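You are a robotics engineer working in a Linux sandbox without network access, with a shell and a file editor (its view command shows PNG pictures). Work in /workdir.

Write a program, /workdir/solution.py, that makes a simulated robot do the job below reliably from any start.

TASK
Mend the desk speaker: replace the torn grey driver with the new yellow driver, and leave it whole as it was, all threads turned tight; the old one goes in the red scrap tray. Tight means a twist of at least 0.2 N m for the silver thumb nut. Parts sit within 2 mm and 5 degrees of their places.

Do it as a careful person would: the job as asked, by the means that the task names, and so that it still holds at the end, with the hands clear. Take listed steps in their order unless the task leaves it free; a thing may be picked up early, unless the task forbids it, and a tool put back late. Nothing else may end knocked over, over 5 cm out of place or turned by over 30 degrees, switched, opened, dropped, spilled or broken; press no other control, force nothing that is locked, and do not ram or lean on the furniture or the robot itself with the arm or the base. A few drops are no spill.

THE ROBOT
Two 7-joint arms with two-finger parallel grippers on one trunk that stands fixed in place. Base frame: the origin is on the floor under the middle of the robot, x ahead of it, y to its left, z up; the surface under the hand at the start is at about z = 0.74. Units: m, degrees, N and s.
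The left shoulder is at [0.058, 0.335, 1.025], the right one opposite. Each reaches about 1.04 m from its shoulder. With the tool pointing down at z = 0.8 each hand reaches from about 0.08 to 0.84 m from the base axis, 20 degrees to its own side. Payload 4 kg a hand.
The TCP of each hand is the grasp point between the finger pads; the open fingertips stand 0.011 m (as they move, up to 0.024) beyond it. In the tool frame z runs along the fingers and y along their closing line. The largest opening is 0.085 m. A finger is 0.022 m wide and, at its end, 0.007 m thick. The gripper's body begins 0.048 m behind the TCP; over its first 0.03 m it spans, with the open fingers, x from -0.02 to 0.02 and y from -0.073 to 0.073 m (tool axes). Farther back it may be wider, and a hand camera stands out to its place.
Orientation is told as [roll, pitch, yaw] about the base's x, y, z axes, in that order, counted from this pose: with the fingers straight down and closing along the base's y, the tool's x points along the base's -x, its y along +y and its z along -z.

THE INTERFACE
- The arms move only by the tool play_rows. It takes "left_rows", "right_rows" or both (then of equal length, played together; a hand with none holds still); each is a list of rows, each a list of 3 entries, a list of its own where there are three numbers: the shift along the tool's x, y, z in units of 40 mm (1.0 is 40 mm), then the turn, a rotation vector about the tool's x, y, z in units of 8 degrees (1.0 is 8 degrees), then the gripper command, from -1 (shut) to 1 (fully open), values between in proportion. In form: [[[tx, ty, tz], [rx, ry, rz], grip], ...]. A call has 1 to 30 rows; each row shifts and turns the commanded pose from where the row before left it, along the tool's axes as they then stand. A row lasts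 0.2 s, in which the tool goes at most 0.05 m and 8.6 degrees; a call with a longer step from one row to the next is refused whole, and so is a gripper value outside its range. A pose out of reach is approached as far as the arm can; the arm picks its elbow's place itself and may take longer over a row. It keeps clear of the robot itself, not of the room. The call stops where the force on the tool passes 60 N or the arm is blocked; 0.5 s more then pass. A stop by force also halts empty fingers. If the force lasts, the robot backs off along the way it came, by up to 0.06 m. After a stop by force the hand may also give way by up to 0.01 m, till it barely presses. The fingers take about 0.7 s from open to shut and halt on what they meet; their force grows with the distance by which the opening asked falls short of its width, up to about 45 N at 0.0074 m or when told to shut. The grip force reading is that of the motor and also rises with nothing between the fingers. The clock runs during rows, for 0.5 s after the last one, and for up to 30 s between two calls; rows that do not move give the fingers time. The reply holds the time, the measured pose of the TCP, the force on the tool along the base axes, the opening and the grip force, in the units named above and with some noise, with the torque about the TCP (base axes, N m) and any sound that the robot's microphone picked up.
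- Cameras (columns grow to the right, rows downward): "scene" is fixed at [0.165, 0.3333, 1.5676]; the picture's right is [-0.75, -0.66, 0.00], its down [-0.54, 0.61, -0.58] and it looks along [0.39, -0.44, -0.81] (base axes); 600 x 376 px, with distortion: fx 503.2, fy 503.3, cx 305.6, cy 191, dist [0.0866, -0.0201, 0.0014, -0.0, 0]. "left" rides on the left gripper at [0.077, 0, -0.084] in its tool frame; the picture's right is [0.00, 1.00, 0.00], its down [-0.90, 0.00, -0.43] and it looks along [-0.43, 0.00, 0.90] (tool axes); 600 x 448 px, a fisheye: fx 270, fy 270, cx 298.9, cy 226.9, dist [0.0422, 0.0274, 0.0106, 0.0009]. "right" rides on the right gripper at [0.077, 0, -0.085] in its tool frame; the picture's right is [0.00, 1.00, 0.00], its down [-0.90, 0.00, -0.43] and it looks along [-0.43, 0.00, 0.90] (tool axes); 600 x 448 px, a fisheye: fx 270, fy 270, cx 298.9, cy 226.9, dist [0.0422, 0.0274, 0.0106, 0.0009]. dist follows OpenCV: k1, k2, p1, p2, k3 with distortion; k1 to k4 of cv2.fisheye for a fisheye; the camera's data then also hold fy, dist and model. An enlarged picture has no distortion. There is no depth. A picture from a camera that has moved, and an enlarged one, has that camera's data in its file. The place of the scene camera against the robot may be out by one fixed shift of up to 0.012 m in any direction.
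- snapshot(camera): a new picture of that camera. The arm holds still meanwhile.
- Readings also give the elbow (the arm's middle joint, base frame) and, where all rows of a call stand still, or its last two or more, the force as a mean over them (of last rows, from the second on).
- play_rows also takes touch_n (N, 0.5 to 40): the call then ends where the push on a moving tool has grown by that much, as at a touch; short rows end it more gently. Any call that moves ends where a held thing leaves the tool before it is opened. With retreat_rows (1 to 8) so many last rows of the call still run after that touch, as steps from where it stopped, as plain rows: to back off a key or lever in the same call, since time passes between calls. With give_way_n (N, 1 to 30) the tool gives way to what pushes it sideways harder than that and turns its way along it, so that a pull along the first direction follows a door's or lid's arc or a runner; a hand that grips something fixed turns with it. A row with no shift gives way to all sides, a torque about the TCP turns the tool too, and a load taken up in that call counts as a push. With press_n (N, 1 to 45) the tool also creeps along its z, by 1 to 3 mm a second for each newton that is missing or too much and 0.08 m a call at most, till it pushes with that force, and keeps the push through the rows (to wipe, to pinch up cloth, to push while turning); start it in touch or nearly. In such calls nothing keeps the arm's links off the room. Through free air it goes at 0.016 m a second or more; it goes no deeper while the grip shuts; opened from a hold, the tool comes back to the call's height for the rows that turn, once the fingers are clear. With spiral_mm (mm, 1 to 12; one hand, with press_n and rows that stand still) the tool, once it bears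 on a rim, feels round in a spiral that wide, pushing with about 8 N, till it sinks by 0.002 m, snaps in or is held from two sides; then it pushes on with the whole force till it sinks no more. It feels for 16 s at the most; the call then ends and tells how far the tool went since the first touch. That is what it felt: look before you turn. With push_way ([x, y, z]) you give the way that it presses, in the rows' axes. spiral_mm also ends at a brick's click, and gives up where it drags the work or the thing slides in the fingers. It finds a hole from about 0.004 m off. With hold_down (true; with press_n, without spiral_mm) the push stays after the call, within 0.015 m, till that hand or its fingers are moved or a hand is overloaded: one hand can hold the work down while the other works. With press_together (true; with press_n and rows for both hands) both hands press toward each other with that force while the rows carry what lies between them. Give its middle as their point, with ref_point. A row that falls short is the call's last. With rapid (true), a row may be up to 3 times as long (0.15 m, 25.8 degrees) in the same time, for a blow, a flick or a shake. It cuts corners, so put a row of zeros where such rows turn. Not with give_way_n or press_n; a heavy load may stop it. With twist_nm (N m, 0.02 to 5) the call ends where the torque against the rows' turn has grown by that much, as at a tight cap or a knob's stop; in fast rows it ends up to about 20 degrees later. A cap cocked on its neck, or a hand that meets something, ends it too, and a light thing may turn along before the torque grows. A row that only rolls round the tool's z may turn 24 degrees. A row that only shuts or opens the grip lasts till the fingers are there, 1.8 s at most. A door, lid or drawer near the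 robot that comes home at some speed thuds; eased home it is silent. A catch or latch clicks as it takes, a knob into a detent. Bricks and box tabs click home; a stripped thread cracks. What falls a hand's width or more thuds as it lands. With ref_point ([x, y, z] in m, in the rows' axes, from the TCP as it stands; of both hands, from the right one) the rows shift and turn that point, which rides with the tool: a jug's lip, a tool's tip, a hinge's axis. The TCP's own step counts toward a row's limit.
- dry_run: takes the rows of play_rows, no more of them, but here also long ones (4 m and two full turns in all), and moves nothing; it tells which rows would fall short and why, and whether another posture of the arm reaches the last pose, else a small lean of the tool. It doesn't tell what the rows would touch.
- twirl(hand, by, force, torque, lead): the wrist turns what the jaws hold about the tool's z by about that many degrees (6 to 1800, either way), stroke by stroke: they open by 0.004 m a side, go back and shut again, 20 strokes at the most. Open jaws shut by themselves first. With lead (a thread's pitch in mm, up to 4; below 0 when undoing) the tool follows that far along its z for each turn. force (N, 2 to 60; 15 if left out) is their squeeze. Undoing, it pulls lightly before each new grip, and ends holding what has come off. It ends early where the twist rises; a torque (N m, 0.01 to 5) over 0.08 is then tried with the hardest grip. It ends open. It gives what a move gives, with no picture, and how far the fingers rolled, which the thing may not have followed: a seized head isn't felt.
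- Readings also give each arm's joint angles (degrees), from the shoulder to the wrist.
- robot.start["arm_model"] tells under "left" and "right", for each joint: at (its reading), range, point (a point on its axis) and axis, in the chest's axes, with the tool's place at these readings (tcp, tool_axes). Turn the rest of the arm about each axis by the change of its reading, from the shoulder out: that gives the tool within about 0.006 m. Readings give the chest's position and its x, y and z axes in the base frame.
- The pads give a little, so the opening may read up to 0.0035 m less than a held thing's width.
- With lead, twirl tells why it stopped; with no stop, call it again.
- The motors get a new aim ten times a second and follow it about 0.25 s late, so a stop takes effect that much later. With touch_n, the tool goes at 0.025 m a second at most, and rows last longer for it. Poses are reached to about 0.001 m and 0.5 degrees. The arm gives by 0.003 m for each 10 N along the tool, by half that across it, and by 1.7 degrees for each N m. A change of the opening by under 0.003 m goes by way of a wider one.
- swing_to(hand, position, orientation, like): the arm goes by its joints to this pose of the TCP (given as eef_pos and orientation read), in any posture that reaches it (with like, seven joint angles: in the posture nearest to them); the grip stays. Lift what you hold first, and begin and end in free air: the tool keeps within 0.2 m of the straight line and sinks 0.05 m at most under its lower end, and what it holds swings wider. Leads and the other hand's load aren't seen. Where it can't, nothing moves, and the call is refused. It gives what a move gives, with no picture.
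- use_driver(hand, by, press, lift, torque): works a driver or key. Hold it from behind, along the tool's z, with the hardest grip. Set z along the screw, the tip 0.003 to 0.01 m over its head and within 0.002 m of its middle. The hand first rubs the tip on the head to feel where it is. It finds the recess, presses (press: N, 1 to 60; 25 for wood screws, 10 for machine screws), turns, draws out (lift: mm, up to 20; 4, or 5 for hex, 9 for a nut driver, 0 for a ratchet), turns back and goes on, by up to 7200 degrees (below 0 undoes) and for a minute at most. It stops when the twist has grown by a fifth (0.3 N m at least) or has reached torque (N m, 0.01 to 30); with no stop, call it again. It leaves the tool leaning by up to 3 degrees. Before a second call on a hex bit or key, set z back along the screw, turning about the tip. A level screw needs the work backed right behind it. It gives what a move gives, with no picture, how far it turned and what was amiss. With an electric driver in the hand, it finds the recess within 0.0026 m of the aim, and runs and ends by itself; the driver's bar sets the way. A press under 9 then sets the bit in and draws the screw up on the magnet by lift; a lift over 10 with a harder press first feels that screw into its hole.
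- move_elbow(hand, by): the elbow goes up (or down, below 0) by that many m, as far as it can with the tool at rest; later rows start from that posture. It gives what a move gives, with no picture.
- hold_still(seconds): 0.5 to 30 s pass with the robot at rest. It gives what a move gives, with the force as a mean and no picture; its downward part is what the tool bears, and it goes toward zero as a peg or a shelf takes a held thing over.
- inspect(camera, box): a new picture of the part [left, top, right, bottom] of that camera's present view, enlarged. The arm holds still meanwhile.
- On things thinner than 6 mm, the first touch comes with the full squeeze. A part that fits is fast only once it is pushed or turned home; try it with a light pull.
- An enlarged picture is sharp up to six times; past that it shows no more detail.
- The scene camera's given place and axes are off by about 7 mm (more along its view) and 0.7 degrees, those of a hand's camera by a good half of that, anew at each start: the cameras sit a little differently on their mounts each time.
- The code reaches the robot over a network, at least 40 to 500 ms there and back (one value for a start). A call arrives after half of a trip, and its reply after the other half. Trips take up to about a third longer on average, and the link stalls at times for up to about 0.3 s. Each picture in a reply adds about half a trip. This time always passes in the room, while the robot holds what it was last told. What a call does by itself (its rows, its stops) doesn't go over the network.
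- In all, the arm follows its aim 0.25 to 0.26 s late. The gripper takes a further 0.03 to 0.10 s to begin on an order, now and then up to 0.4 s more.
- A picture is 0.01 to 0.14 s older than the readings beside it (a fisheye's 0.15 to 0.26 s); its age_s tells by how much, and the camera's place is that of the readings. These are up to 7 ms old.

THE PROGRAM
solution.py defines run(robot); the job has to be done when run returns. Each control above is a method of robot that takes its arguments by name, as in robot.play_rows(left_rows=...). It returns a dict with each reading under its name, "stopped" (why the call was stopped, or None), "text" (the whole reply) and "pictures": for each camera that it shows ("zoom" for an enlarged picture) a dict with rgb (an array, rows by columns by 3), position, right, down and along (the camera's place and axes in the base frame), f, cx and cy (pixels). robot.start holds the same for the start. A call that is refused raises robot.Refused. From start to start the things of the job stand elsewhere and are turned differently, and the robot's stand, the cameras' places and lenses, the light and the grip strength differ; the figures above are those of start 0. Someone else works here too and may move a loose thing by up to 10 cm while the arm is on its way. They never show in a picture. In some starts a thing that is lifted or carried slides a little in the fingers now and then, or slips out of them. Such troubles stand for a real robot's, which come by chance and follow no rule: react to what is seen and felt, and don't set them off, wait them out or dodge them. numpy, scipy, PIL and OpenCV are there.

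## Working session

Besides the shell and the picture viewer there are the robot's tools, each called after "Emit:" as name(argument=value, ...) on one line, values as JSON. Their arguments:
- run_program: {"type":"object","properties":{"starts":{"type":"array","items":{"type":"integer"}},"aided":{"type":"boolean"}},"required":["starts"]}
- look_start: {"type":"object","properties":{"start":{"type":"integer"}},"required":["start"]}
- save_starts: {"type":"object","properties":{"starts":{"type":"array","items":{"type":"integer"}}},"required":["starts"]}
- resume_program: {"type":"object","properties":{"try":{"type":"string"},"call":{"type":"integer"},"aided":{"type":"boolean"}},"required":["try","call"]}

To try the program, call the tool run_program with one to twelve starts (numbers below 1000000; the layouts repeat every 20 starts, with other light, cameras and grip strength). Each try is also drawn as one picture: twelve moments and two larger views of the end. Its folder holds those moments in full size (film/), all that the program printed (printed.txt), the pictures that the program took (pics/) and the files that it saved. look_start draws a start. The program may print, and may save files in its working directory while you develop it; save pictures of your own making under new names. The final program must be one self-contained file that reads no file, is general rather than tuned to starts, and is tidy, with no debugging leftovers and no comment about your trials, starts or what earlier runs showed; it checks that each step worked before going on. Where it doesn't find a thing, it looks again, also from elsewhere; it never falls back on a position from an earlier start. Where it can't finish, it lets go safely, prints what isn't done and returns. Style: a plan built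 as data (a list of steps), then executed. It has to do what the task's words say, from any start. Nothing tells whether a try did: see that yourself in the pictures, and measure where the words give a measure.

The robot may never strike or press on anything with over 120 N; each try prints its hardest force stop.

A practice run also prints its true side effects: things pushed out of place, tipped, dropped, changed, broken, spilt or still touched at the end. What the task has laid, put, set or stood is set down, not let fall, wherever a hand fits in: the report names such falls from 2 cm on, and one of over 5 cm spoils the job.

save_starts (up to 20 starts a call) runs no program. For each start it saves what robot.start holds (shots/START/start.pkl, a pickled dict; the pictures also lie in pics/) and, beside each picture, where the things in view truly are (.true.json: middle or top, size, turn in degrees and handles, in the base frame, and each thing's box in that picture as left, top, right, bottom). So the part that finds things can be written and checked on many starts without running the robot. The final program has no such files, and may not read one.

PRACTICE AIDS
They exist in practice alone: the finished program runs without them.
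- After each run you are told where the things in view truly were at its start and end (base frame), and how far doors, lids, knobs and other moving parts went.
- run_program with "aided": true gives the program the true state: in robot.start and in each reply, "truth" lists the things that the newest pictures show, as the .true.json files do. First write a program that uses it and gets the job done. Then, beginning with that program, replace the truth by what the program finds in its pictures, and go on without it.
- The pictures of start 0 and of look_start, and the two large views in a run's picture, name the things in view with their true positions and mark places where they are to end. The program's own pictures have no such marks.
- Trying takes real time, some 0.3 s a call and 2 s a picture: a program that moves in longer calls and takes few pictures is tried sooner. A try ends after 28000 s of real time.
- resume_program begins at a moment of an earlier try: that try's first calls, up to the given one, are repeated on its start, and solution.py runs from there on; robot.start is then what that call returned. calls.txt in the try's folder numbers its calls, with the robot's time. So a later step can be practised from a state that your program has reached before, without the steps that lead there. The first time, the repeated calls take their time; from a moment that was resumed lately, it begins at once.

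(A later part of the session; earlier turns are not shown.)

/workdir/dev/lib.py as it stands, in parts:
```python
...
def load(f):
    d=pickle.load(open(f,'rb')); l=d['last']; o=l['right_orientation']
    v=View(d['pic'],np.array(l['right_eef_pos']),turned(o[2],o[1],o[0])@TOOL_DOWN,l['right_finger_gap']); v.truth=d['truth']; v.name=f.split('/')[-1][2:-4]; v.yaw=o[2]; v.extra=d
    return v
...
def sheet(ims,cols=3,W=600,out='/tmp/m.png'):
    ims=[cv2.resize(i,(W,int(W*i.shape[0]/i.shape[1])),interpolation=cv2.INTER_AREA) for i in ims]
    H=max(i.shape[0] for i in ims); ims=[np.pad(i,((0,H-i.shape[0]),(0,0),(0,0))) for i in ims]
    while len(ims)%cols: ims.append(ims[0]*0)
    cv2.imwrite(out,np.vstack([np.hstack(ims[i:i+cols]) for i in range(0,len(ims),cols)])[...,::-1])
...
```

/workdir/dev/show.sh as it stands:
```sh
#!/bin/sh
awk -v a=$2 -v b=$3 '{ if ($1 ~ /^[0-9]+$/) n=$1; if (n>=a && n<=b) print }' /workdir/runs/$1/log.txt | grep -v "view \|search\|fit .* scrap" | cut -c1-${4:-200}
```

```bash
cd /workdir && sh dev/show.sh 042_start6 60 160 | grep "RECOG" | grep "TRUE" | head -30; echo; sh dev/show.sh 042_start14 55 170 | grep "RECOG\|strays" | cut -c1-170 | head -70
```

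```text
      RECOG 073_examine thumb nut 0.59 [ 0.4293 -0.2882  0.81    0.      0.      0.    ] TRUE [0.429, -0.29, 0.818] -56.0 10 1.3s
      RECOG 077_examine thumb nut 0.31  TRUE [0.429, -0.29, 0.818] -56.0 10 0.2s
      RECOG 082_examine thumb nut 0.42 [ 0.4293 -0.3182  0.81    0.      0.      0.    ] TRUE [0.429, -0.29, 0.818] -56.0 10 0.6s
      RECOG 086_examine thumb nut 0.31  TRUE [0.429, -0.29, 0.818] -56.0 10 0.5s
      RECOG 090_examine thumb nut 0.45 [ 0.4293 -0.2882  0.81    0.      0.      0.    ] TRUE [0.429, -0.29, 0.818] -56.0 10 1.2s
      RECOG 091_examine thumb nut 0.38  TRUE [0.479, -0.176, 0.847] -114.0 0 0.9s
      RECOG 094_examine thumb nut 0.34  TRUE [0.429, -0.29, 0.818] -56.0 10 0.3s
      RECOG 102_examine thumb nut 0.46 [ 0.4293 -0.2882  0.81    0.      0.      0.    ] TRUE [0.429, -0.29, 0.818] -56.0 10 1.2s
      RECOG 106_examine thumb nut 0.40  TRUE [0.429, -0.29, 0.818] -56.0 10 0.3s
      RECOG 114_examine thumb nut 0.49 [ 0.4293 -0.2882  0.81    0.      0.      0.    ] TRUE [0.429, -0.29, 0.818] -56.0 10 1.2s
      RECOG 115_examine thumb nut 0.49 [ 0.4648 -0.153   0.81    0.      0.      0.    ] TRUE [0.479, -0.176, 0.847] -114.0 0 1.5s
      RECOG 118_examine thumb nut 0.37  TRUE [0.429, -0.29, 0.818] -56.0 10 0.2s
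      RECOG 128_examine thumb nut 0.48 [ 0.4293 -0.2897  0.81    0.      0.      0.    ] TRUE [0.429, -0.29, 0.818] -56.0 10 1.5s
      RECOG 129_examine thumb nut 0.43 [  0.4963  -0.2085   0.835    0.     -90.     336.    ] TRUE [0.479, -0.176, 0.847] -114.0 0 1.5s
      RECOG 132_examine thumb nut 0.37  TRUE [0.429, -0.29, 0.818] -56.0 10 0.5s
      RECOG 140_examine thumb nut 0.54 [ 0.4293 -0.2897  0.81    0.      0.      0.    ] TRUE [0.429, -0.29, 0.818] -56.0 10 1.3s
      RECOG 141_examine thumb nut 0.49 [  0.4528  -0.1755   0.844    0.     -90.     156.    ] TRUE [0.479, -0.176, 0.847] -114.0 0 1.4s
      RECOG 144_examine thumb nut 0.38  TRUE [0.429, -0.29, 0.818] -56.0 10 0.3s
      RECOG 150_examine thumb nut 0.54 [ 0.4308 -0.2897  0.81    0.      0.      0.    ] TRUE [0.429, -0.29, 0.818] -56.0 10 1.2s
      RECOG 151_examine thumb nut 0.41 [  0.4573  -0.2265   0.844    0.     -90.     342.    ] TRUE [0.479, -0.176, 0.847] -114.0 0 1.4s
      RECOG 161_examine thumb nut 0.56 [ 0.4296 -0.2889  0.81    0.      0.      0.    ] TRUE [0.429, -0.29, 0.818] -56.0 10 1.4s
      RECOG 163_examine thumb nut 0.63 [ 0.4309 -0.2881  0.81    0.      0.      0.    ] TRUE [0.429, -0.29, 0.818] -56.0 10 1.4s
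      RECOG 164_examine thumb nut 0.41 [ 0.5099 -0.1575  0.81    0.      0.      0.    ] TRUE [0.479, -0.176, 0.847] -114.0 0 1.4s

      strays [[0.556, -0.355], [0.641, -0.014], [0.715, -0.502]]
      RECOG 069_examine thumb nut 0.32  0.5s
      RECOG 070_examine thumb nut 0.60 [ 0.5589 -0.3502  0.74    0.      0.      0.    ] TRUE [0.561, -0.35, 0.75] -105.0 32 0.4s
      RECOG 071_examine thumb nut 0.37  0.3s
      RECOG 072_examine thumb nut 0.25  0.2s
      RECOG 073_examine thumb nut 0.06  0.3s
      RECOG 074_examine thumb nut 0.51 [   0.4316   -0.4041    0.8153    0.     -180.        0.    ] 1.4s
      RECOG 075_examine thumb nut 0.45 [  0.3748  -0.3555   0.844    0.     -90.     204.    ] TRUE [0.374, -0.284, 0.847] -67.0 0 1.5s
      RECOG 078_examine thumb nut 0.44 [ 0.5589 -0.3487  0.74    0.      0.      0.    ] TRUE [0.561, -0.35, 0.75] -105.0 32 0.2s
      RECOG 079_examine thumb nut 0.50 [   0.4346   -0.4101    0.8153    0.     -180.        0.    ] 0.6s
      strays [[0.555, -0.351]]
      RECOG 080_examine thumb nut 0.35  0.5s
      RECOG 081_examine thumb nut 0.57 [ 0.5579 -0.3505  0.74    0.      0.      0.    ] TRUE [0.561, -0.35, 0.75] -105.0 32 0.4s
      RECOG 082_examine thumb nut 0.00  0.3s
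      RECOG 083_examine thumb nut 0.60 [   0.4361   -0.4101    0.8153    0.     -180.        0.    ] 1.4s
      RECOG 084_examine thumb nut 0.55 [ 0.3703 -0.2625  0.81    0.      0.      0.    ] TRUE [0.374, -0.284, 0.847] -67.0 0 1.5s
      RECOG 087_examine thumb nut 0.44 [ 0.5574 -0.3487  0.74    0.      0.      0.    ] TRUE [0.561, -0.35, 0.75] -105.0 32 0.3s
      RECOG 088_examine thumb nut 0.50 [ 0.4406 -0.4116  0.81    0.      0.      0.    ] 0.3s
      RECOG 089_examine thumb nut 0.43 [ 0.3553 -0.2625  0.81    0.      0.      0.    ] 0.2s
      strays [[0.433, -0.174], [0.642, -0.0], [0.553, -0.348]]
      RECOG 090_examine thumb nut 0.30  0.3s
      RECOG 091_examine thumb nut 0.53 [ 0.558  -0.3496  0.74    0.      0.      0.    ] TRUE [0.561, -0.35, 0.75] -105.0 32 0.3s
      RECOG 092_examine thumb nut 0.35  0.4s
      RECOG 093_examine thumb nut 0.32  1.0s
      RECOG 094_examine thumb nut 0.18  0.2s
      RECOG 095_examine thumb nut 0.56 [ 0.4406 -0.4116  0.81    0.      0.      0.    ] 1.7s
      RECOG 096_examine thumb nut 0.53 [ 0.3553 -0.2625  0.81    0.      0.      0.    ] TRUE [0.374, -0.284, 0.847] -67.0 0 1.5s
      RECOG 099_examine thumb nut 0.32  TRUE [0.561, -0.35, 0.75] -105.0 32 0.2s
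      RECOG 100_examine thumb nut 0.49 [ 0.4466 -0.4086  0.81    0.      0.      0.    ] 0.3s
      RECOG 101_examine thumb nut 0.50 [ 0.4466 -0.4086  0.81    0.      0.      0.    ] 0.2s
      strays [[0.525, -0.018], [0.553, -0.349], [0.731, -0.467], [0.731, 0.021]]
      RECOG 102_examine thumb nut 0.31  0.3s
      RECOG 103_examine thumb nut 0.36  TRUE [0.561, -0.35, 0.75] -105.0 32 0.4s
      RECOG 104_examine thumb nut 0.38  0.6s
      RECOG 105_examine thumb nut 0.33  0.3s
      RECOG 106_examine thumb nut 0.00  0.3s
      RECOG 107_examine thumb nut 0.48 [   0.4481   -0.4071    0.8153    0.     -180.        0.    ] 1.0s
      RECOG 108_examine thumb nut 0.37  TRUE [0.374, -0.284, 0.847] -67.0 0 0.4s
      RECOG 111_examine thumb nut 0.34  TRUE [0.561, -0.35, 0.75] -105.0 32 0.3s
      RECOG 112_examine thumb nut 0.48 [   0.4466   -0.4026    0.8153    0.     -180.        0.    ] 0.3s
      RECOG 113_examine thumb nut 0.48 [   0.4481   -0.4026    0.8153    0.     -180.        0.    ] 0.2s
      strays [[0.48, -0.558], [0.574, 0.023], [0.553, -0.353], [0.709, -0.55]]
      RECOG 114_examine thumb nut 0.32  0.3s
      RECOG 115_examine thumb nut 0.37  TRUE [0.561, -0.35, 0.75] -105.0 32 0.4s
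      RECOG 116_examine thumb nut 0.26  1.4s
      RECOG 117_examine thumb nut 0.39  1.6s
      RECOG 118_examine thumb nut 0.38  1.6s
      RECOG 119_examine thumb nut 0.15  0.2s
      RECOG 120_examine thumb nut 0.51 [   0.4481   -0.4026    0.8153    0.     -180.        0.    ] 0.9s
      RECOG 121_examine thumb nut 0.58 [ 0.3373 -0.2835  0.81    0.      0.      0.    ] TRUE [0.374, -0.284, 0.847] -67.0 0 1.3s
      RECOG 124_examine thumb nut 0.34  TRUE [0.561, -0.35, 0.75] -105.0 32 0.2s
      RECOG 125_examine thumb nut 0.52 [   0.4451   -0.3996    0.8153    0.     -180.        0.    ] 0.2s
      RECOG 126_examine thumb nut 0.46 [ 0.3433 -0.2985  0.81    0.      0.      0.    ] 0.2s
      strays [[0.336, -0.558], [0.307, -0.17], [0.507, -0.445], [0.657, -0.027], [0.715, -0.565], [0.554, -0.356]]
      RECOG 127_examine thumb nut 0.39  0.5s
      RECOG 128_examine thumb nut 0.40 [ 0.5568 -0.3504  0.74    0.      0.      0.    ] TRUE [0.561, -0.35, 0.75] -105.0 32 0.3s
      RECOG 129_examine thumb nut 0.36  0.7s
      RECOG 130_examine thumb nut 0.20  0.3s
      RECOG 131_examine thumb nut 0.40  1.0s
      RECOG 132_examine thumb nut 0.30  1.2s
      RECOG 133_examine thumb nut 0.48 [  0.6925  -0.5631   0.753    0.     -90.      12.    ] 1.7s
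      RECOG 134_examine thumb nut 0.00  0.3s
      RECOG 135_examine thumb nut 0.54 [   0.4451   -0.3996    0.8153    0.     -180.        0.    ] 0.8s
      RECOG 136_examine thumb nut 0.75 [ 0.3643 -0.288   0.831   0.      0.      0.    ] TRUE [0.374, -0.284, 0.847] -67.0 0 1.3s
      RECOG 139_examine thumb nut 0.31  0.2s
      RECOG 140_examine thumb nut 0.37  TRUE [0.561, -0.35, 0.75] -105.0 32 0.2s
      strays [[0.231, -0.165], [0.514, -0.059], [0.668, -0.515], [0.555, -0.359], [0.579, -0.028]]
      RECOG 141_examine thumb nut 0.37  0.3s
      RECOG 142_examine thumb nut 0.40 [ 0.5583 -0.3519  0.74    0.      0.      0.    ] TRUE [0.561, -0.35, 0.75] -105.0 32 0.3s
      RECOG 143_examine thumb nut 0.54 [  0.5307  -0.0555   0.753    0.     -90.     294.    ] 0.3s
```

```bash
cd /workdir && sh dev/show.sh 042_start9 1415 1530 170 | grep -v "strays\|circuit" | head -120
```

```text
1415 set_down   2004.6 [ 0.4498 -0.44    0.7648] y-230 e [ 0.  -0.2 15.5] [ 0.1 -0.1  0.2] F [0.4, -0.2, 0.6] T -0.04 g 0.0195 45.0 j7 -16.2 el -0.3659 STOP  the force on
1416 let_go     2006.1 [ 0.4481 -0.4405  0.7855] y-230 e [-1.7 -0.5  0.7] [ 0.1 -0.1 -0. ] F [0.0, 0.0, 0.0] T 0.02 g 0.0323 0.1 j7 -17.1 el -0.3604  
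== remove grille sim 2006 real 2458
1417 travel     2010.4 [ 0.4089 -0.1643  0.8977] y-128 e [ 4.1 -0.6  1.7] [-0.1  0.2 -0.1] F [-0.4, 0.0, 0.4] T -0.01 g 0.0705 0.0 j7 6.8 el -0.3364  
      fit 1418_above_seat cabinet [  0.3901  -0.1822   0.74     0.       0.     231.6142] moved [0.2 0.2 0. ] share 0.97 err [ 0.1 -0.2] z 0.74 yaw -128.0 tilt 0
1419 lower_over 2011.9 [ 0.4062 -0.163   0.8567] y-128 e [1.2 0.4 0.1] [-0.2  0.3 -0.1] F [0.0, -1.0, 0.4] T -0.02 g 0.0705 0.1 j7 3.3 el -0.3299  
1420 lower_over 2013.2 [ 0.4053 -0.1634  0.8425] y-128 e [ 0.3  0.  -1.1] [-0.1  0.2 -0.1] F [-0.4, 0.5, -0.2] T 0.0 g 0.0705 0.1 j7 1.2 el -0.3328  
1421 lift       2015.0 [ 0.4053 -0.1636  0.8425] y-128 e [ 0.2 -0.2 -0.7] [ 0.2 -0.1 -0.1] F [0.6, -0.1, 0.6] T 0.02 g 0.0568 43.6 j7 1.3 el -0.3306  
1422 lift       2017.8 [ 0.4047 -0.1637  0.8766] y-128 e [-0.4 -0.3  0. ] [ 0.2 -0.2 -0.1] F [0.0, 0.0, -1.0] T 0.01 g 0.0568 43.9 j7 4.3 el -0.3378  
1424 travel     2024.3 [0.2898 0.0503 0.7745] y-260 e [-0.2  0.3  0.9] [ 0.3  0.1 -0.2] F [-0.8, -0.7, -0.4] T 0.02 g 0.0568 44.1 j7 -99.4 el -0.0289  
1425 set_down   2026.4 [0.2907 0.0504 0.7611] y-260 e [ 0.8  0.3 15.5] [ 0.2 -0.1 -0.2] F [0.1, 0.0, 0.3] T -0.02 g 0.0568 43.9 j7 -98.4 el -0.0202 STOP  the force on the
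1426 let_go     2027.9 [0.2904 0.0505 0.7811] y-260 e [-0.3  0.1  0. ] [-0.2  0.1  0.1] F [1.1, -0.5, 0.6] T 0.02 g 0.0702 0.1 j7 -100.7 el -0.0305  
== remove clamp plate sim 2028 real 2473
1427 travel     2033.2 [ 0.4058 -0.165   0.8975] y-128 e [ 0.8 -1.6  1.5] [ 0.  -0.1  0.3] F [0.2, -0.7, 1.0] T 0.0 g 0.0731 0.1 j7 -16.5 el -0.4288  
      fit 1428_above_seat cabinet [  0.3901  -0.1824   0.74     0.       0.     231.627 ] moved [-0.1 -0.1  0. ] share 1.00 err [ 0.1 -0.4] z 0.74 yaw -128.0 tilt 0
1429 lower_over 2034.9 [ 0.4069 -0.1637  0.8482] y-128 e [ 1.9 -0.1  1.3] [-0.1 -0.1  0.3] F [-0.4, -1.0, 0.5] T -0.01 g 0.0731 0.0 j7 -20.8 el -0.4112  
1430 lower_over 2036.3 [ 0.4049 -0.1625  0.8354] y-128 e [-0.1  1.1 -1.2] [-0.1 -0.1 -0.1] F [1.3, 0.4, 0.1] T -0.02 g 0.0731 0.2 j7 -22.7 el -0.4075  
1431 lift       2038.2 [ 0.4049 -0.1623  0.8366] y-128 e [-0.1  1.   0.4] [-0.1 -0.3 -0.1] F [-1.5, -1.0, 2.7] T -0.01 g 0.0599 43.7 j7 -23.4 el -0.4098  
1432 lift       2041.1 [ 0.4029 -0.1633  0.8737] y-128 e [-2.1 -0.   0.1] [-0.  -0.2 -0.1] F [0.4, -1.1, -0.9] T 0.05 g 0.0599 44.4 j7 -19.2 el -0.4168  
1434 travel     2046.5 [ 0.3275 -0.4094  0.7701] y-210 e [-2.5  0.6 -0.5] [-0.  -0.1  0.2] F [0.8, 0.9, -0.4] T -0.01 g 0.0599 44.2 j7 -68.8 el -0.4847  
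1435 set_down   2048.4 [ 0.3289 -0.4093  0.7592] y-210 e [-0.3  0.5 16.6] [-0.  -0.1  0.3] F [-0.8, -0.1, -0.9] T -0.01 g 0.0599 44.0 j7 -71.5 el -0.4827 STOP  the force 
1436 let_go     2050.0 [ 0.329  -0.409   0.7788] y-210 e [ 0.1  0.3 -0.4] [-0.1 -0.  -0.1] F [-0.6, 0.1, -0.7] T 0.01 g 0.0729 0.0 j7 -66.1 el -0.4834  
== dropped old driver sim 2050 real 2487
1437 travel     2054.3 [ 0.4064 -0.1643  0.8949] y-128 e [ 1.4 -0.7 -1.1] [-0.   0.3 -0.4] F [0.2, 0.6, 0.4] T -0.03 g 0.0689 0.1 j7 -17.0 el -0.4263  
      fit 1438_above_seat cabinet [  0.3902  -0.1823   0.74     0.       0.     231.6107] moved [0.1 0.1 0. ] share 0.97 err [ 0.2 -0.3] z 0.74 yaw -128.0 tilt 0
1439 lower_over 2056.0 [ 0.4063 -0.1642  0.8441] y-128 e [ 1.2 -0.8  0.4] [-0.1  0.3 -0.4] F [1.0, -0.4, -0.1] T 0.03 g 0.0689 0.2 j7 -21.3 el -0.4108  
1440 lower_over 2057.4 [ 0.4056 -0.1641  0.833 ] y-128 e [ 0.5 -0.7  0.5] [ 0.1 -0.3  0.2] F [0.5, 0.3, 0.8] T 0.0 g 0.0689 0.0 j7 -23.2 el -0.4133  
1441 lift       2059.3 [ 0.4056 -0.1641  0.833 ] y-128 e [ 0.3 -0.5  0.3] [ 0.2 -0.1  0. ] F [-0.3, -0.1, 0.0] T 0.01 g 0.056 45.0 j7 -23.2 el -0.4132  
1442 lift       2063.6 [ 0.4053 -0.164   0.9062] y-128 e [ 0.  -0.4  0.7] [ 0.1 -0.2  0.2] F [-1.1, 0.7, -1.3] T 0.0 g 0.056 44.5 j7 -15.7 el -0.4265  
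1443 travel     2065.4 [ 0.4059 -0.163   0.922 ] y-128 e [ 0.8  0.4 -0.5] [-0.1  0.2  0.1] F [0.8, 0.8, -0.8] T -0.02 g 0.056 45.2 j7 -14.0 el -0.4254  
1444 fling      2067.5 [ 0.3752 -0.017   0.9223] y-128 e [  5.9 -19.7  -0.1] [-0.2  0.3 -0.3] F [0.5, -0.3, 0.8] T 0.02 g 0.0769 0.0 j7 -29.3 el -0.3065 STOP the arm fell
1445 fling      2070.2 [ 0.3749 -0.0172  0.922 ] y-128 e [-0.3 -0.2 -0.3] [0.  0.  0.1] F [0.0, -0.4, 0.0] T 0.0 g 0.0002 36.2 j7 -29.3 el -0.3065  
## dropped old driver: the old driver has left the fingers
1446 free_hand  2071.4 [ 0.3749 -0.0172  0.922 ] y-128 e [0. 0. 0.] [0. 0. 0.] F [0.4, -0.4, 0.6] T -0.01 g 0.0128 0.0 j7 -29.3 el -0.3065  
1447 travel     2073.7 [ 0.4706 -0.1852  1.0401] y-165 e [ 0.6 -2.9  0.1] [ 0.3 -0.3  0.1] F [0.2, -0.5, 0.0] T -0.02 g 0.0128 0.0 j7 -29.1 el -0.4106  
1449 travel     2078.2 [ 0.4981 -0.3321  1.04  ] y-330 e [-1.9  0.2  0. ] [ 0.1 -0.1 -0.1] F [0.2, 0.1, 0.6] T 0.01 g 0.0128 0.1 j7 -127.8 el -0.2234  
      fit 1450_vantages cabinet [  0.3899  -0.1825   0.74     0.       0.     231.8034] moved [-0.2 -0.4  0. ] share 0.87 err [-0.1 -0.5] z 0.74 yaw -128.0 tilt 0
1451 travel     2081.6 [ 0.2797 -0.0846  0.9597] y-297 e [-0.3  0.4 -0.3] [ 0.2 -0.2  0.1] F [0.4, 0.0, -0.2] T 0.01 g 0.0853 0.0 j7 -153.5 el -0.2517  
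      RECOG 1453_examine old driver 0.27  0.4s
      RECOG 1454_examine old driver 0.75 [   0.297    -0.0971    0.77      0.     -180.        0.    ] 0.6s
      RECOG 1455_examine old driver 0.41 [  0.4623  -0.0116   0.7715   0.     -68.6    300.    ] 0.5s
      RECOG 1456_examine old driver 0.48 [  0.4115  -0.1828   0.8375   0.     -68.6    144.    ] 1.7s
      RECOG 1457_examine old driver 0.54 [  0.4719  -0.1687   0.7675   0.     -68.6    174.    ] TRUE [0.405, -0.163, 0.8] -128.0 0 1.4s
      RECOG 1458_examine old driver 0.57 [  0.2772   0.0446   0.7765   0.     -68.6    288.    ] 0.8s
1459 travel     2091.7 [ 0.4047 -0.1369  0.9613] y-285 e [-0.6 -0.6  1.3] [ 0.1 -0.1 -0.1] F [-0.2, -0.1, 0.3] T 0.03 g 0.0853 0.0 j7 -117.3 el -0.2027  
      RECOG 1461_examine old driver 0.75 [   0.297    -0.0986    0.77      0.     -180.        0.    ] 0.3s
      FOUND [   0.297    -0.0986    0.77      0.     -180.        0.    ] ([0.405, -0.163, 0.8], 0) calls 11
      WAY Way(tip=array([ 0.2959, -0.1003,  0.7665]), yaw=np.float64(-125.0), tilt=-30, cant=0, width=np.float64(0.034), opening=np.float64(0.047), rank=0, leaving=50) 0.
1462 travel     2096.9 [ 0.3138 -0.0738  0.9243] y-125 e [-0.1  0.7 -1.7] [-0.1 -0.   0.2] F [0.6, 0.1, 0.0] T -0.04 g 0.0471 0.3 j7 -18.7 el -0.3299  
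1463 come_at    2098.8 [ 0.314  -0.0745  0.9254] y-125 e [ 0.1 -0.2 -0.1] [ 0.3 -0.1  0.1] F [-0.4, -0.2, -0.5] T 0.01 g 0.0471 0.1 j7 -19.0 el -0.2286  
1464 come_at    2105.6 [ 0.3027 -0.0924  0.786 ] y-125 e [ 0.4 -1.3  0. ] [ 0.2 -0.   0.1] F [-0.1, 0.1, -0.1] T 0.0 g 0.0471 0.1 j7 -24.5 el -0.203  
1465 lift       2107.2 [ 0.3026 -0.0921  0.7863] y-125 e [ 0.2 -0.6  0.3] [ 0.2 -0.1  0. ] F [-0.6, -0.3, 0.0] T 0.01 g 0.0396 43.6 j7 -24.5 el -0.2049  
1467 travel     2115.5 [ 0.5298 -0.049   0.8025] y-240 e [-0.2  1.  -0. ] [-0.1 -0.2 -0.1] F [0.4, -0.2, -1.6] T 0.02 g 0.0393 44.7 j7 -113.5 el 0.0465  
1468 set_down   2117.9 [ 0.5304 -0.049   0.784 ] y-240 e [0.5 0.7 9.5] [-0.1 -0.2 -0.1] F [-0.6, 0.0, 0.1] T 0.01 g 0.0393 43.9 j7 -114.4 el 0.0477 STOP  the force on the
1469 let_go     2119.5 [ 0.5293 -0.0503  0.8044] y-240 e [-1.1 -1.3  0.4] [0.3 0.  0.2] F [-0.7, 0.3, -0.1] T -0.03 g 0.0526 0.0 j7 -113.2 el 0.0455  
1470 travel     2124.7 [ 0.4273 -0.1022  0.967 ] y-313 e [-0.  -0.7  2.5] [0.1 0.  0. ] F [-0.2, -0.5, 0.0] T -0.01 g 0.0852 0.0 j7 -120.1 el -0.0412  
      RECOG 1472_examine old driver 0.76 [  0.5422  -0.0751   0.7675   0.     -68.6    132.    ] 0.8s
      RECOG 1473_examine old driver 0.73 [  0.5421  -0.0756   0.7675   0.     -68.6    132.    ] 0.7s
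      RECOG 1474_examine old driver 0.39  0.5s
      RECOG 1475_examine old driver 0.51 [  0.7679   0.058    0.7675   0.     -68.6    282.    ] 0.9s
      RECOG 1476_examine old driver 0.33  0.4s
      RECOG 1477_examine old driver 0.53 [  0.3635  -0.2248   0.8375   0.     -68.6    246.    ] 1.7s
      RECOG 1478_examine old driver 0.63 [   0.4029   -0.1612    0.84      0.     -180.        0.    ] TRUE [0.405, -0.163, 0.8] -128.0 0 1.6s
      RECOG 1479_examine old driver 0.64 [  0.2907   0.0701   0.7765   0.     -68.6    282.    ] 0.8s
1480 travel     2137.6 [ 0.5297 -0.1787  1.0273] y-297 e [ 0.1  1.7 -0.1] [ 0.3  0.1 -0.1] F [0.2, 0.3, 0.4] T 0.07 g 0.0852 0.0 j7 -101.0 el -0.0996  
      RECOG 1482_examine old driver 0.74 [  0.5422  -0.0751   0.7675   0.     -68.6    132.    ] 0.2s
      FOUND [  0.5422  -0.0751   0.7675   0.     -68.6    132.    ] ([0.405, -0.163, 0.8], 0) calls 13
      WAY Way(tip=array([ 0.5401, -0.0728,  0.7628]), yaw=np.float64(-228.0), tilt=12, cant=0, width=np.float64(0.056), opening=np.float64(0.069), rank=3, leaving=12) 0.0
1483 travel     2141.4 [ 0.5331 -0.0643  0.9059] y-228 e [ 1.3 -0.7 -2.6] [0.  0.  0.2] F [0.2, -0.1, -0.1] T -0.01 g 0.069 0.0 j7 -64.1 el -0.1529  
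1484 come_at    2142.9 [ 0.5329 -0.0646  0.9074] y-228 e [ 0.7 -0.8 -0.3] [ 0.1 -0.1  0. ] F [0.1, 0.1, 0.1] T -0.01 g 0.069 0.0 j7 -73.4 el -0.1185  
1485 come_at    2149.1 [ 0.5374 -0.0703  0.7823] y-228 e [-0.  -0.5  0.7] [-0. -0.  0.] F [-0.2, -0.6, -0.5] T -0.01 g 0.069 0.1 j7 -72.4 el -0.0825  
1486 lift       2150.7 [ 0.5372 -0.0703  0.7824] y-228 e [-0.2 -0.3  0.6] [-0. -0.  0.] F [0.2, -1.2, 1.0] T -0.01 g 0.055 44.8 j7 -72.4 el -0.0825  
1487 travel     2156.3 [ 0.3201 -0.1095  0.8018] y-230 e [ 0.1  0.5 -0.7] [ 0.1 -0.   0. ] F [-0.3, -0.2, -1.4] T -0.03 g 0.055 44.1 j7 -91.7 el -0.1152  
1488 set_down   2158.9 [ 0.3194 -0.1097  0.7823] y-230 e [-0.6  0.1  7.8] [0.1 0.1 0. ] F [-0.4, -0.8, 0.8] T -0.01 g 0.055 43.8 j7 -91.1 el -0.1018 STOP  the force on th
1489 let_go     2160.5 [ 0.3195 -0.1098  0.8026] y-230 e [ 0.1 -0.1  0.3] [0.2 0.1 0. ] F [0.2, -0.7, -0.2] T -0.01 g 0.0686 0.2 j7 -91.6 el -0.118  
1490 travel     2164.5 [ 0.3003 -0.1581  0.9615] y-309 e [-0.2  0.3  1.5] [-0.2  0.3 -0.2] F [0.2, 0.0, -0.6] T -0.01 g 0.0852 0.1 j7 -119.8 el -0.1172  
      RECOG 1492_examine old driver 0.86 [  0.3238  -0.115    0.7675   0.     -68.6    126.    ] 0.8s
      RECOG 1493_examine old driver 0.86 [  0.3236  -0.1151   0.7675   0.     -68.6    132.    ] 0.8s
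      RECOG 1494_examine old driver 0.43 [  0.5761  -0.0495   0.7675   0.     -68.6    318.    ] 0.6s
      RECOG 1495_examine old driver 0.00  0.4s
      RECOG 1496_examine old driver 0.71 [  0.3725  -0.1738   0.8375   0.     -68.6     24.    ] 1.9s
      RECOG 1497_examine old driver 0.47 [  0.4194  -0.1612   0.8375   0.     -68.6    192.    ] TRUE [0.405, -0.163, 0.8] -128.0 0 1.3s
      RECOG 1498_examine old driver 0.42 [  0.3416  -0.3998   0.7715   0.     -68.6    288.    ] 0.4s
      RECOG 1499_examine old driver 0.41 [   0.2892    0.0416    0.779     0.     -180.        0.    ] 0.6s
1500 travel     2176.6 [ 0.3529 -0.2439  0.9607] y-298 e [-0.4 -0.5  0.7] [0.1 0.  0.2] F [-0.3, 0.6, -0.1] T 0.0 g 0.0852 0.1 j7 -100.2 el -0.1656  
      RECOG 1502_examine old driver 0.70 [  0.3238  -0.115    0.7675   0.     -68.6    132.    ] 0.3s
      FOUND [  0.3238  -0.115    0.7675   0.     -68.6    132.    ] ([0.405, -0.163, 0.8], 0) calls 13
      WAY Way(tip=array([ 0.3238, -0.115 ,  0.7635]), yaw=np.float64(-228.0), tilt=0, cant=0, width=np.float64(0.056), opening=np.float64(0.069), rank=0, leaving=50) 0.00
1503 travel     2180.4 [ 0.3261 -0.1132  0.8972] y-228 e [2.3 1.8 1.2] [-0.2  0.1  0.2] F [0.7, -0.1, -0.3] T -0.01 g 0.0693 0.0 j7 -61.4 el -0.1741  
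1504 come_at    2181.7 [ 0.3262 -0.1132  0.8973] y-228 e [1.7 1.2 0.9] [-0.2  0.1  0.2] F [0.0, -0.2, -0.2] T -0.01 g 0.0693 0.1 j7 -61.5 el -0.1752  
1505 come_at    2187.2 [ 0.3229 -0.1171  0.7808] y-228 e [-0.9 -2.1 -2. ] [-0.3  0.2  0.1] F [-0.1, 0.3, -0.8] T -0.02 g 0.0693 0.1 j7 -43.6 el -0.1092  
1506 lift       2189.1 [ 0.3229 -0.117   0.7813] y-228 e [-0.6 -1.4 -0.9] [-0.1  0.   0.1] F [-0.2, 0.3, -1.4] T 0.0 g 0.0562 43.9 j7 -43.5 el -0.1092  
1507 travel     2194.6 [0.6008 0.0675 0.8036] y-200 e [ 0.8 -2.5  1.1] [ 0.2 -0.1 -0.4] F [-0.2, 0.4, -0.9] T 0.0 g 0.0562 44.4 j7 -67.9 el 0.0752  
1508 set_down   2197.0 [0.6003 0.0681 0.7862] y-201 e [ 0.1 -1.2 11.7] [ 0.2 -0.1 -0.4] F [-1.3, -0.1, 0.9] T 0.0 g 0.0562 44.5 j7 -69.0 el 0.0812 STOP  the force on the 
1509 let_go     2198.5 [0.5999 0.0675 0.8061] y-201 e [-0.4 -0.6 -0.1] [-0.2  0.1  0.3] F [-0.1, 0.0, 0.6] T 0.03 g 0.0694 0.1 j7 -67.9 el 0.0788  
1510 travel     2204.9 [0.5037 0.0122 1.0125] y-307 e [-0.6 -0.8  0.6] [-0.3 -0.1 -0. ] F [-0.8, -0.4, -0.1] T -0.02 g 0.0854 0.1 j7 -140.0 el -0.0615  
      RECOG 1512_examine old driver 0.84 [0.5946 0.0737 0.74   0.     0.     0.    ] 0.7s
      RECOG 1513_examine old driver 0.84 [0.5944 0.0742 0.74   0.     0.     0.    ] 0.7s
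      RECOG 1514_examine old driver 0.32  0.5s
      RECOG 1515_examine old driver 0.40 [  0.7127  -0.0051   0.7675   0.     -68.6    282.    ] 0.5s
      RECOG 1516_examine old driver 0.42 [  0.7288   0.0107   0.7675   0.     -68.6    270.    ] 0.6s
      RECOG 1517_examine old driver 0.00  0.4s
      RECOG 1518_examine old driver 0.50 [  0.4104  -0.1462   0.8375   0.     -68.6    270.    ] TRUE [0.405, -0.163, 0.8] -128.0 0 1.3s
      RECOG 1519_examine old driver 0.62 [  0.2997   0.0566   0.7765   0.     -68.6    288.    ] 1.0s
1520 travel     2215.6 [ 0.6103 -0.0525  1.0409] y-288 e [ 0.7 -0.5  0.9] [ 0.1 -0.1  0.1] F [-0.4, 1.1, -0.7] T -0.01 g 0.0854 0.0 j7 -118.6 el -0.1184  
      RECOG 1522_examine old driver 0.77 [0.5946 0.0752 0.74   0.     0.     0.    ] 0.3s
      FOUND [0.5946 0.0752 0.74   0.     0.     0.    ] ([0.405, -0.163, 0.8], 0) calls 13
      WAY Way(tip=array([0.5946, 0.0752, 0.7708]), yaw=np.float64(-130.0), tilt=0, cant=0, width=0.056, opening=0.069, rank=0, leaving=0) 0.06392284532076158
1523 travel     2221.4 [0.595  0.0769 0.896 ] y-130 e [0.4 1.7 0. ] [-0.1 -0.2  0.1] F [0.0, -0.2, -1.5] T 0.01 g 0.0688 0.1 j7 4.3 el -0.1536  
1524 come_at    2222.7 [0.595  0.0769 0.8963] y-130 e [0.3 1.2 0.3] [-0.1 -0.2  0.1] F [0.0, -0.8, -0.9] T -0.03 g 0.0688 0.0 j7 4.3 el -0.1536  
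1525 come_at    2228.1 [0.5949 0.0753 0.7885] y-130 e [ 0.3  0.1 -1.5] [-0.1 -0.2  0.1] F [0.5, -0.1, -0.5] T -0.02 g 0.0688 0.0 j7 1.4 el -0.1513  
1526 lift       2229.9 [0.5944 0.0755 0.7893] y-130 e [-0.3  0.3 -0.3] [0.1 0.2 0.1] F [-0.4, -0.2, 0.3] T 0.04 g 0.056 44.2 j7 1.7 el -0.15  
1527 travel     2236.5 [ 0.5091 -0.0686  0.8037] y-280 e [-0.9  1.4  1.2] [-0.1  0.2  0.2] F [0.5, 0.5, -1.0] T -0.01 g 0.056 43.9 j7 -103.7 el -0.09  
1528 set_down   2238.6 [ 0.5091 -0.0704  0.7897] y-280 e [-0.6 -0.8 15.2] [-0.1  0.2  0.2] F [-0.9, 0.1, 0.3] T 0.02 g 0.056 44.6 j7 -101.9 el -0.085 STOP  the force on t
1529 let_go     2240.1 [ 0.5094 -0.0701  0.8089] y-280 e [ 0.3  0.3 -0.8] [-0.1  0.2 -0. ] F [0.6, -0.9, -0.1] T 0.02 g 0.0695 0.1 j7 -102.9 el -0.089  
1530 travel     2242.2 [ 0.5092 -0.0703  0.9224] y-280 e [0.  0.  0.4] [ 0.2 -0.2 -0. ] F [0.4, -0.1, -0.7] T -0.02 g 0.0695 0.0 j7 -108.3 el -0.1214  
== scrap old driver sim 2242 real 2635
```

```bash
cd /workdir/dev && python3 - <<'EOF'
from lib import *
ims=[]
for f in ['042_start14/z_070_examine','042_start14/z_081_examine','042_start14/z_103_examine','042_start6/z_073_examine','042_start6/z_090_examine','042_start6/z_077_examine']:
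    v=load('/workdir/runs/'+f+'.pkl'); ims.append(v.data['rgb'].copy())
sheet(ims,3,500)
EOF
```

```text
(no output)
```

View /tmp/m.png

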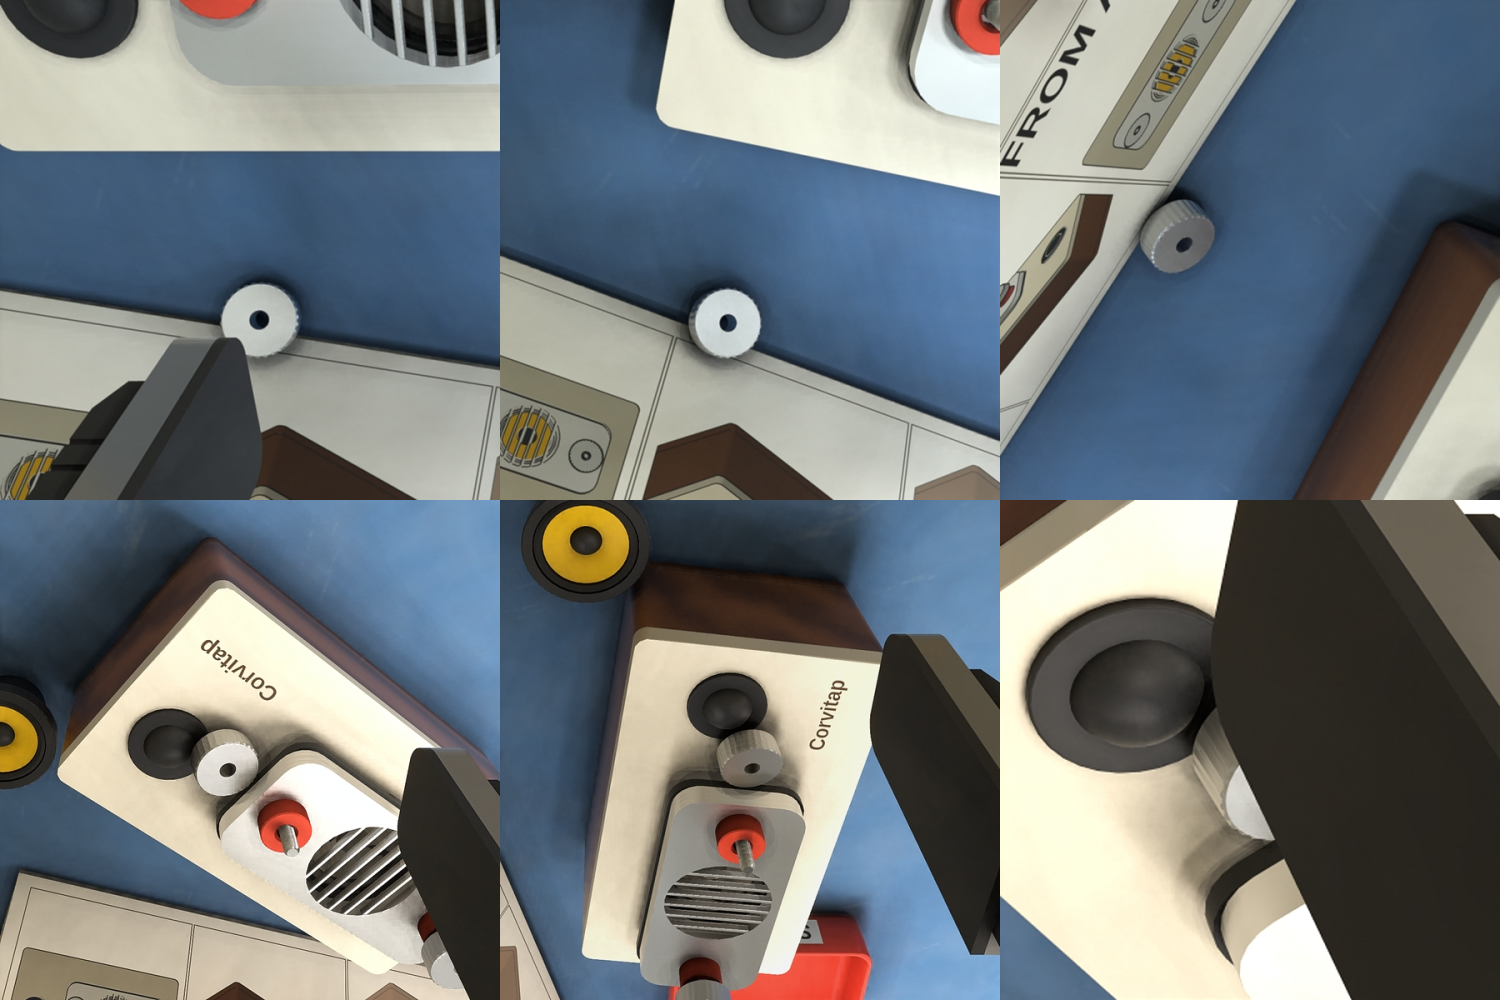

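```bash
cd /workdir && sh dev/show.sh 042_start9 370 670 190 | grep -v "strays\|circuit\|RECOG\|fit " | cut -c1-185 | awk '/travel/ && / 0\.9[5-9]| 1\.0/ {next} {print}' | head -90
```

```text
370 travel      571.8 [ 0.3504 -0.0298  0.7941] y-190 e [ 0.4  0.2 16.5] [1.1 6.4 0. ] F [0.0, -0.9, 0.1] T 0.02 g 0.0251 45.0 j7 -159.5 el -0.0297 STOP the arm fell short 
## inner nut: the arm fell short
375 travel      585.7 [ 0.3387 -0.3283  0.778 ] y-310 e [-1.3  1.7  0.4] [ 0.2  0.2 -0.1] F [0.2, 0.2, -0.1] T 0.03 g 0.0251 44.9 j7 -71.6 el -0.2184  
376 set_down    586.9 [ 0.3388 -0.328   0.7757] y-310 e [-0.8  1.5 26.1] [ 0.2  0.2 -0.1] F [-0.6, -0.3, 1.3] T 0.01 g 0.0251 44.8 j7 -71.1 el -0.2186 STOP  the force on the tool change
377 let_go      588.5 [ 0.3394 -0.3286  0.7965] y-310 e [ 0.6 -0.6  0.8] [ 0.1 -0.2 -0. ] F [0.1, -0.1, 0.0] T -0.01 g 0.0379 0.0 j7 -76.7 el -0.2147  
      FOUND [   0.3362   -0.3303    0.7452    0.     -180.        0.    ] ([0.336, -0.331, 0.747], 180) calls 11
      WAY Way(tip=array([ 0.3362, -0.3303,  0.7412]), yaw=np.float64(-140.0), tilt=0, cant=0, width=np.float64(0.026), opening=np.float64(0.039), rank=1, leaving=0) 0.015497115924353586
389 travel      605.3 [ 0.3358 -0.3317  0.8951] y-140 e [-0.4 -1.4 -0.9] [-0.2 -0.1  0.1] F [-0.4, 0.7, 0.8] T 0.01 g 0.0396 0.0 j7 26.4 el -0.3869  
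390 come_at     606.6 [ 0.336  -0.3317  0.8952] y-140 e [-0.1 -1.  -0.5] [-0.1 -0.2  0.1] F [-0.1, 0.1, 0.2] T 0.0 g 0.0396 0.0 j7 26.4 el -0.3869  
391 come_at     612.9 [ 0.3365 -0.3309  0.7644] y-140 e [ 0.3 -0.6  0. ] [-0.1 -0.1  0.1] F [0.2, -0.7, -0.8] T 0.01 g 0.0396 0.1 j7 2.6 el -0.3799  
392 lift        614.3 [ 0.3366 -0.331   0.7646] y-140 e [ 0.3 -0.5  0.2] [-0.1 -0.   0.1] F [0.4, -0.1, 0.4] T 0.03 g 0.026 44.6 j7 2.6 el -0.3799  
393 travel      619.1 [ 0.2611 -0.0886  0.7789] y-160 e [1.1 1.4 1.3] [0.2 0.1 0.1] F [1.1, -0.7, -0.9] T -0.02 g 0.026 45.1 j7 -66.3 el -0.2125  
394 set_down    621.1 [ 0.2612 -0.0885  0.7647] y-160 e [ 0.9  1.1 15.1] [0.2 0.2 0.1] F [0.3, 0.2, 0.8] T 0.04 g 0.026 44.9 j7 -68.0 el -0.2002 STOP  the force on the tool changed by a
395 let_go      622.6 [ 0.2617 -0.0885  0.7847] y-160 e [ 0.5  0.  -0. ] [-0.4 -0.3 -0. ] F [0.2, 0.1, -0.5] T 0.02 g 0.0396 0.1 j7 -65.7 el -0.2172  
      FOUND [   0.2613   -0.0899    0.7452    0.     -180.        0.    ] ([0.261, -0.089, 0.747], 180) calls 12
      WAY Way(tip=array([ 0.2617, -0.0894,  0.7462]), yaw=np.float64(-130.0), tilt=-30, cant=0, width=np.float64(0.026), opening=np.float64(0.039), rank=0, leaving=50) 0.017000000000000
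408 travel      641.4 [ 0.2818 -0.065   0.9255] y-130 e [-0.3  0.1 -0.5] [-0.3 -0.  -0.1] F [-1.0, -0.6, 0.4] T -0.01 g 0.0398 0.1 j7 -9.7 el -0.2809  
409 come_at     643.3 [ 0.2824 -0.0657  0.926 ] y-130 e [ 0.4 -0.7  0.1] [ 0.  -0.1 -0.1] F [1.3, 0.1, 0.3] T -0.02 g 0.0398 0.1 j7 -11.0 el -0.1836  
411 come_at     651.6 [ 0.2696 -0.08    0.7662] y-130 e [ 0.5  0.6 -0. ] [ 0.  -0.1 -0.1] F [1.3, -0.2, -1.1] T 0.01 g 0.0398 0.0 j7 -13.9 el -0.1321  
412 lift        653.1 [ 0.2696 -0.08    0.7663] y-130 e [0.4 0.4 0.1] [ 0.  -0.1 -0. ] F [0.8, 0.2, 0.4] T 0.01 g 0.0257 45.3 j7 -13.9 el -0.1321  
413 travel      661.2 [0.3295 0.0693 0.7779] y-160 e [-0.5 -0.7  0.3] [-0.  -0.  -0.1] F [-0.3, -0.7, -0.4] T 0.01 g 0.0257 44.5 j7 -160.7 el -0.0488  
414 set_down    663.0 [0.3306 0.069  0.7695] y-160 e [ 0.8 -0.8 19.9] [ 0.  -0.  -0.1] F [0.7, -0.4, 0.1] T -0.02 g 0.0257 44.8 j7 -161.5 el -0.0461 STOP  the force on the tool changed 
415 let_go      664.5 [0.3294 0.0692 0.7896] y-160 e [-1.2  0.2  0.1] [-0.   0.   0.1] F [0.3, 1.0, -0.6] T 0.0 g 0.0387 0.0 j7 -159.6 el -0.0568  
      FOUND [  0.3465   0.0738   0.753    0.     -90.     198.    ] ([0.345, 0.072, 0.753], 90) calls 47
      WAY Way(tip=array([0.3465, 0.0738, 0.749 ]), yaw=np.float64(-252.0), tilt=0, cant=0, width=np.float64(0.026), opening=np.float64(0.049), rank=7, leaving=0) 0.005979003895205556
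463 travel      715.4 [0.3458 0.0755 0.8952] y-252 e [-0.7  1.7 -0.8] [-0.2  0.   0.2] F [1.0, 0.0, 0.4] T 0.02 g 0.0494 0.2 j7 -101.1 el -0.0651  
464 come_at     716.8 [0.3467 0.0753 0.8951] y-252 e [ 0.4  1.  -0.7] [-0.2  0.   0.2] F [-1.1, 0.7, 0.2] T -0.01 g 0.0494 0.0 j7 -101.0 el -0.0635  
465 come_at     722.7 [0.3469 0.0735 0.7732] y-252 e [ 0.4 -0.3  1.1] [-0.2  0.   0.2] F [0.8, 0.5, 0.3] T -0.01 g 0.0494 0.1 j7 -93.9 el -0.0157  
466 lift        724.2 [0.3468 0.0733 0.7732] y-252 e [ 0.2 -0.4  0.8] [-0.2  0.   0.1] F [0.5, -0.4, -0.3] T 0.02 g 0.014 45.1 j7 -93.9 el -0.0175  
467 travel      729.2 [ 0.499  -0.2213  0.7774] y-230 e [-1.  -1.3 -0.2] [ 0.1 -0.1 -0.1] F [0.7, 0.3, 0.2] T -0.01 g 0.014 44.9 j7 -33.1 el -0.1695  
468 set_down    730.6 [ 0.4992 -0.2215  0.7731] y-230 e [-0.5 -1.1 23.5] [ 0.1 -0.1 -0.1] F [0.8, 0.5, 0.4] T 0.02 g 0.014 44.8 j7 -31.8 el -0.1654 STOP  the force on the tool changed b
469 let_go      732.2 [ 0.5    -0.2196  0.7932] y-230 e [0.8 1.9 0.1] [ 0.1 -0.2  0. ] F [-0.1, 0.4, -0.8] T 0.01 g 0.0275 0.0 j7 -33.5 el -0.166  
      FOUND [  0.5018  -0.2195   0.753    0.     -90.     216.    ] ([0.5, -0.222, 0.753], 90) calls 95
      WAY Way(tip=array([ 0.5018, -0.2195,  0.749 ]), yaw=np.float64(-233.99999999999994), tilt=0, cant=0, width=np.float64(0.026), opening=np.float64(0.049), rank=7, leaving=0) 0.02174
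565 travel      832.5 [ 0.5015 -0.2197  0.8955] y-234 e [-0.3 -0.2 -0.5] [0.  0.1 0.1] F [-0.2, -0.1, -0.4] T -0.02 g 0.0492 0.1 j7 -30.4 el -0.111  
566 come_at     833.9 [ 0.5015 -0.2196  0.8955] y-234 e [-0.2 -0.  -0.4] [0.  0.1 0.1] F [0.4, 0.2, 0.2] T 0.0 g 0.0492 0.1 j7 -30.4 el -0.111  
567 come_at     839.8 [ 0.5013 -0.2195  0.772 ] y-234 e [-0.5 -0.  -0.1] [0.  0.1 0.1] F [0.7, 1.1, -1.0] T -0.01 g 0.0492 0.2 j7 -21.5 el -0.0912  
568 lift        841.3 [ 0.5014 -0.2191  0.7725] y-234 e [-0.3  0.4  0.4] [0.  0.1 0.1] F [-0.3, -0.6, 0.3] T 0.04 g 0.0143 44.6 j7 -21.5 el -0.0952  
569 travel      845.7 [ 0.3396 -0.3305  0.778 ] y-270 e [-0.4 -0.5  0.4] [ 0.1 -0.  -0.1] F [-0.8, -1.0, 0.0] T -0.03 g 0.0143 45.1 j7 -18.5 el -0.1557  
570 set_down    847.2 [ 0.3397 -0.3305  0.7727] y-270 e [-0.2 -0.4 23.1] [ 0.1 -0.  -0.1] F [0.3, -0.5, 0.8] T 0.0 g 0.0143 44.8 j7 -17.0 el -0.1562 STOP  the force on the tool changed 
571 let_go      848.7 [ 0.3395 -0.3301  0.7922] y-270 e [-0.2  0.4 -0.5] [ 0.2 -0.1 -0. ] F [0.1, -0.5, -0.5] T 0.02 g 0.0274 0.0 j7 -22.7 el -0.1539  
      FOUND [  0.3427  -0.3326   0.753    0.     -90.     180.    ] ([0.34, -0.332, 0.753], 90) calls 87
      WAY Way(tip=array([ 0.3427, -0.3326,  0.749 ]), yaw=np.float64(-270.0), tilt=0, cant=0, width=np.float64(0.026), opening=np.float64(0.049), rank=7, leaving=0) 0.016074769229444077
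659 travel      939.0 [ 0.3432 -0.3338  0.8977] y-270 e [ 0.5 -1.2  1.7] [ 0.1 -0.  -0.1] F [0.4, -0.6, 0.2] T -0.01 g 0.049 0.1 j7 -56.8 el -0.2144  
660 come_at     940.3 [ 0.3433 -0.3338  0.8978] y-270 e [ 0.5 -0.9  1.3] [ 0.1 -0.  -0.1] F [-0.6, -0.7, 0.2] T -0.01 g 0.049 0.1 j7 -56.8 el -0.2144  
661 come_at     946.3 [ 0.3427 -0.3314  0.7709] y-270 e [ 0.   1.2 -1.2] [ 0.1  0.1 -0.1] F [0.2, 0.3, 1.1] T -0.01 g 0.049 0.1 j7 -25.5 el -0.2079  
662 lift        947.6 [ 0.3428 -0.3314  0.7711] y-270 e [ 0.1  0.8 -0.7] [ 0.1 -0.  -0.1] F [-0.2, -0.4, -0.1] T 0.01 g 0.0139 44.0 j7 -25.5 el -0.2048  
663 travel      952.0 [ 0.5007 -0.2181  0.7764] y-230 e [ 0.7  1.9 -1.2] [-0.2 -0.1  0.1] F [0.6, 0.3, 0.0] T 0.01 g 0.0139 44.4 j7 -26.5 el -0.135  
664 set_down    953.5 [ 0.5004 -0.2183  0.771 ] y-230 e [ 0.2  1.1 21.4] [-0.2 -0.1  0.1] F [0.5, -0.1, 0.7] T -0.04 g 0.0139 44.3 j7 -26.0 el -0.1337 STOP  the force on the tool change
665 let_go      955.0 [ 0.5009 -0.2187  0.7916] y-230 e [ 0.5 -0.4  0.6] [0.  0.3 0. ] F [0.0, 0.1, -0.2] T -0.03 g 0.0267 0.1 j7 -27.7 el -0.1387  
```

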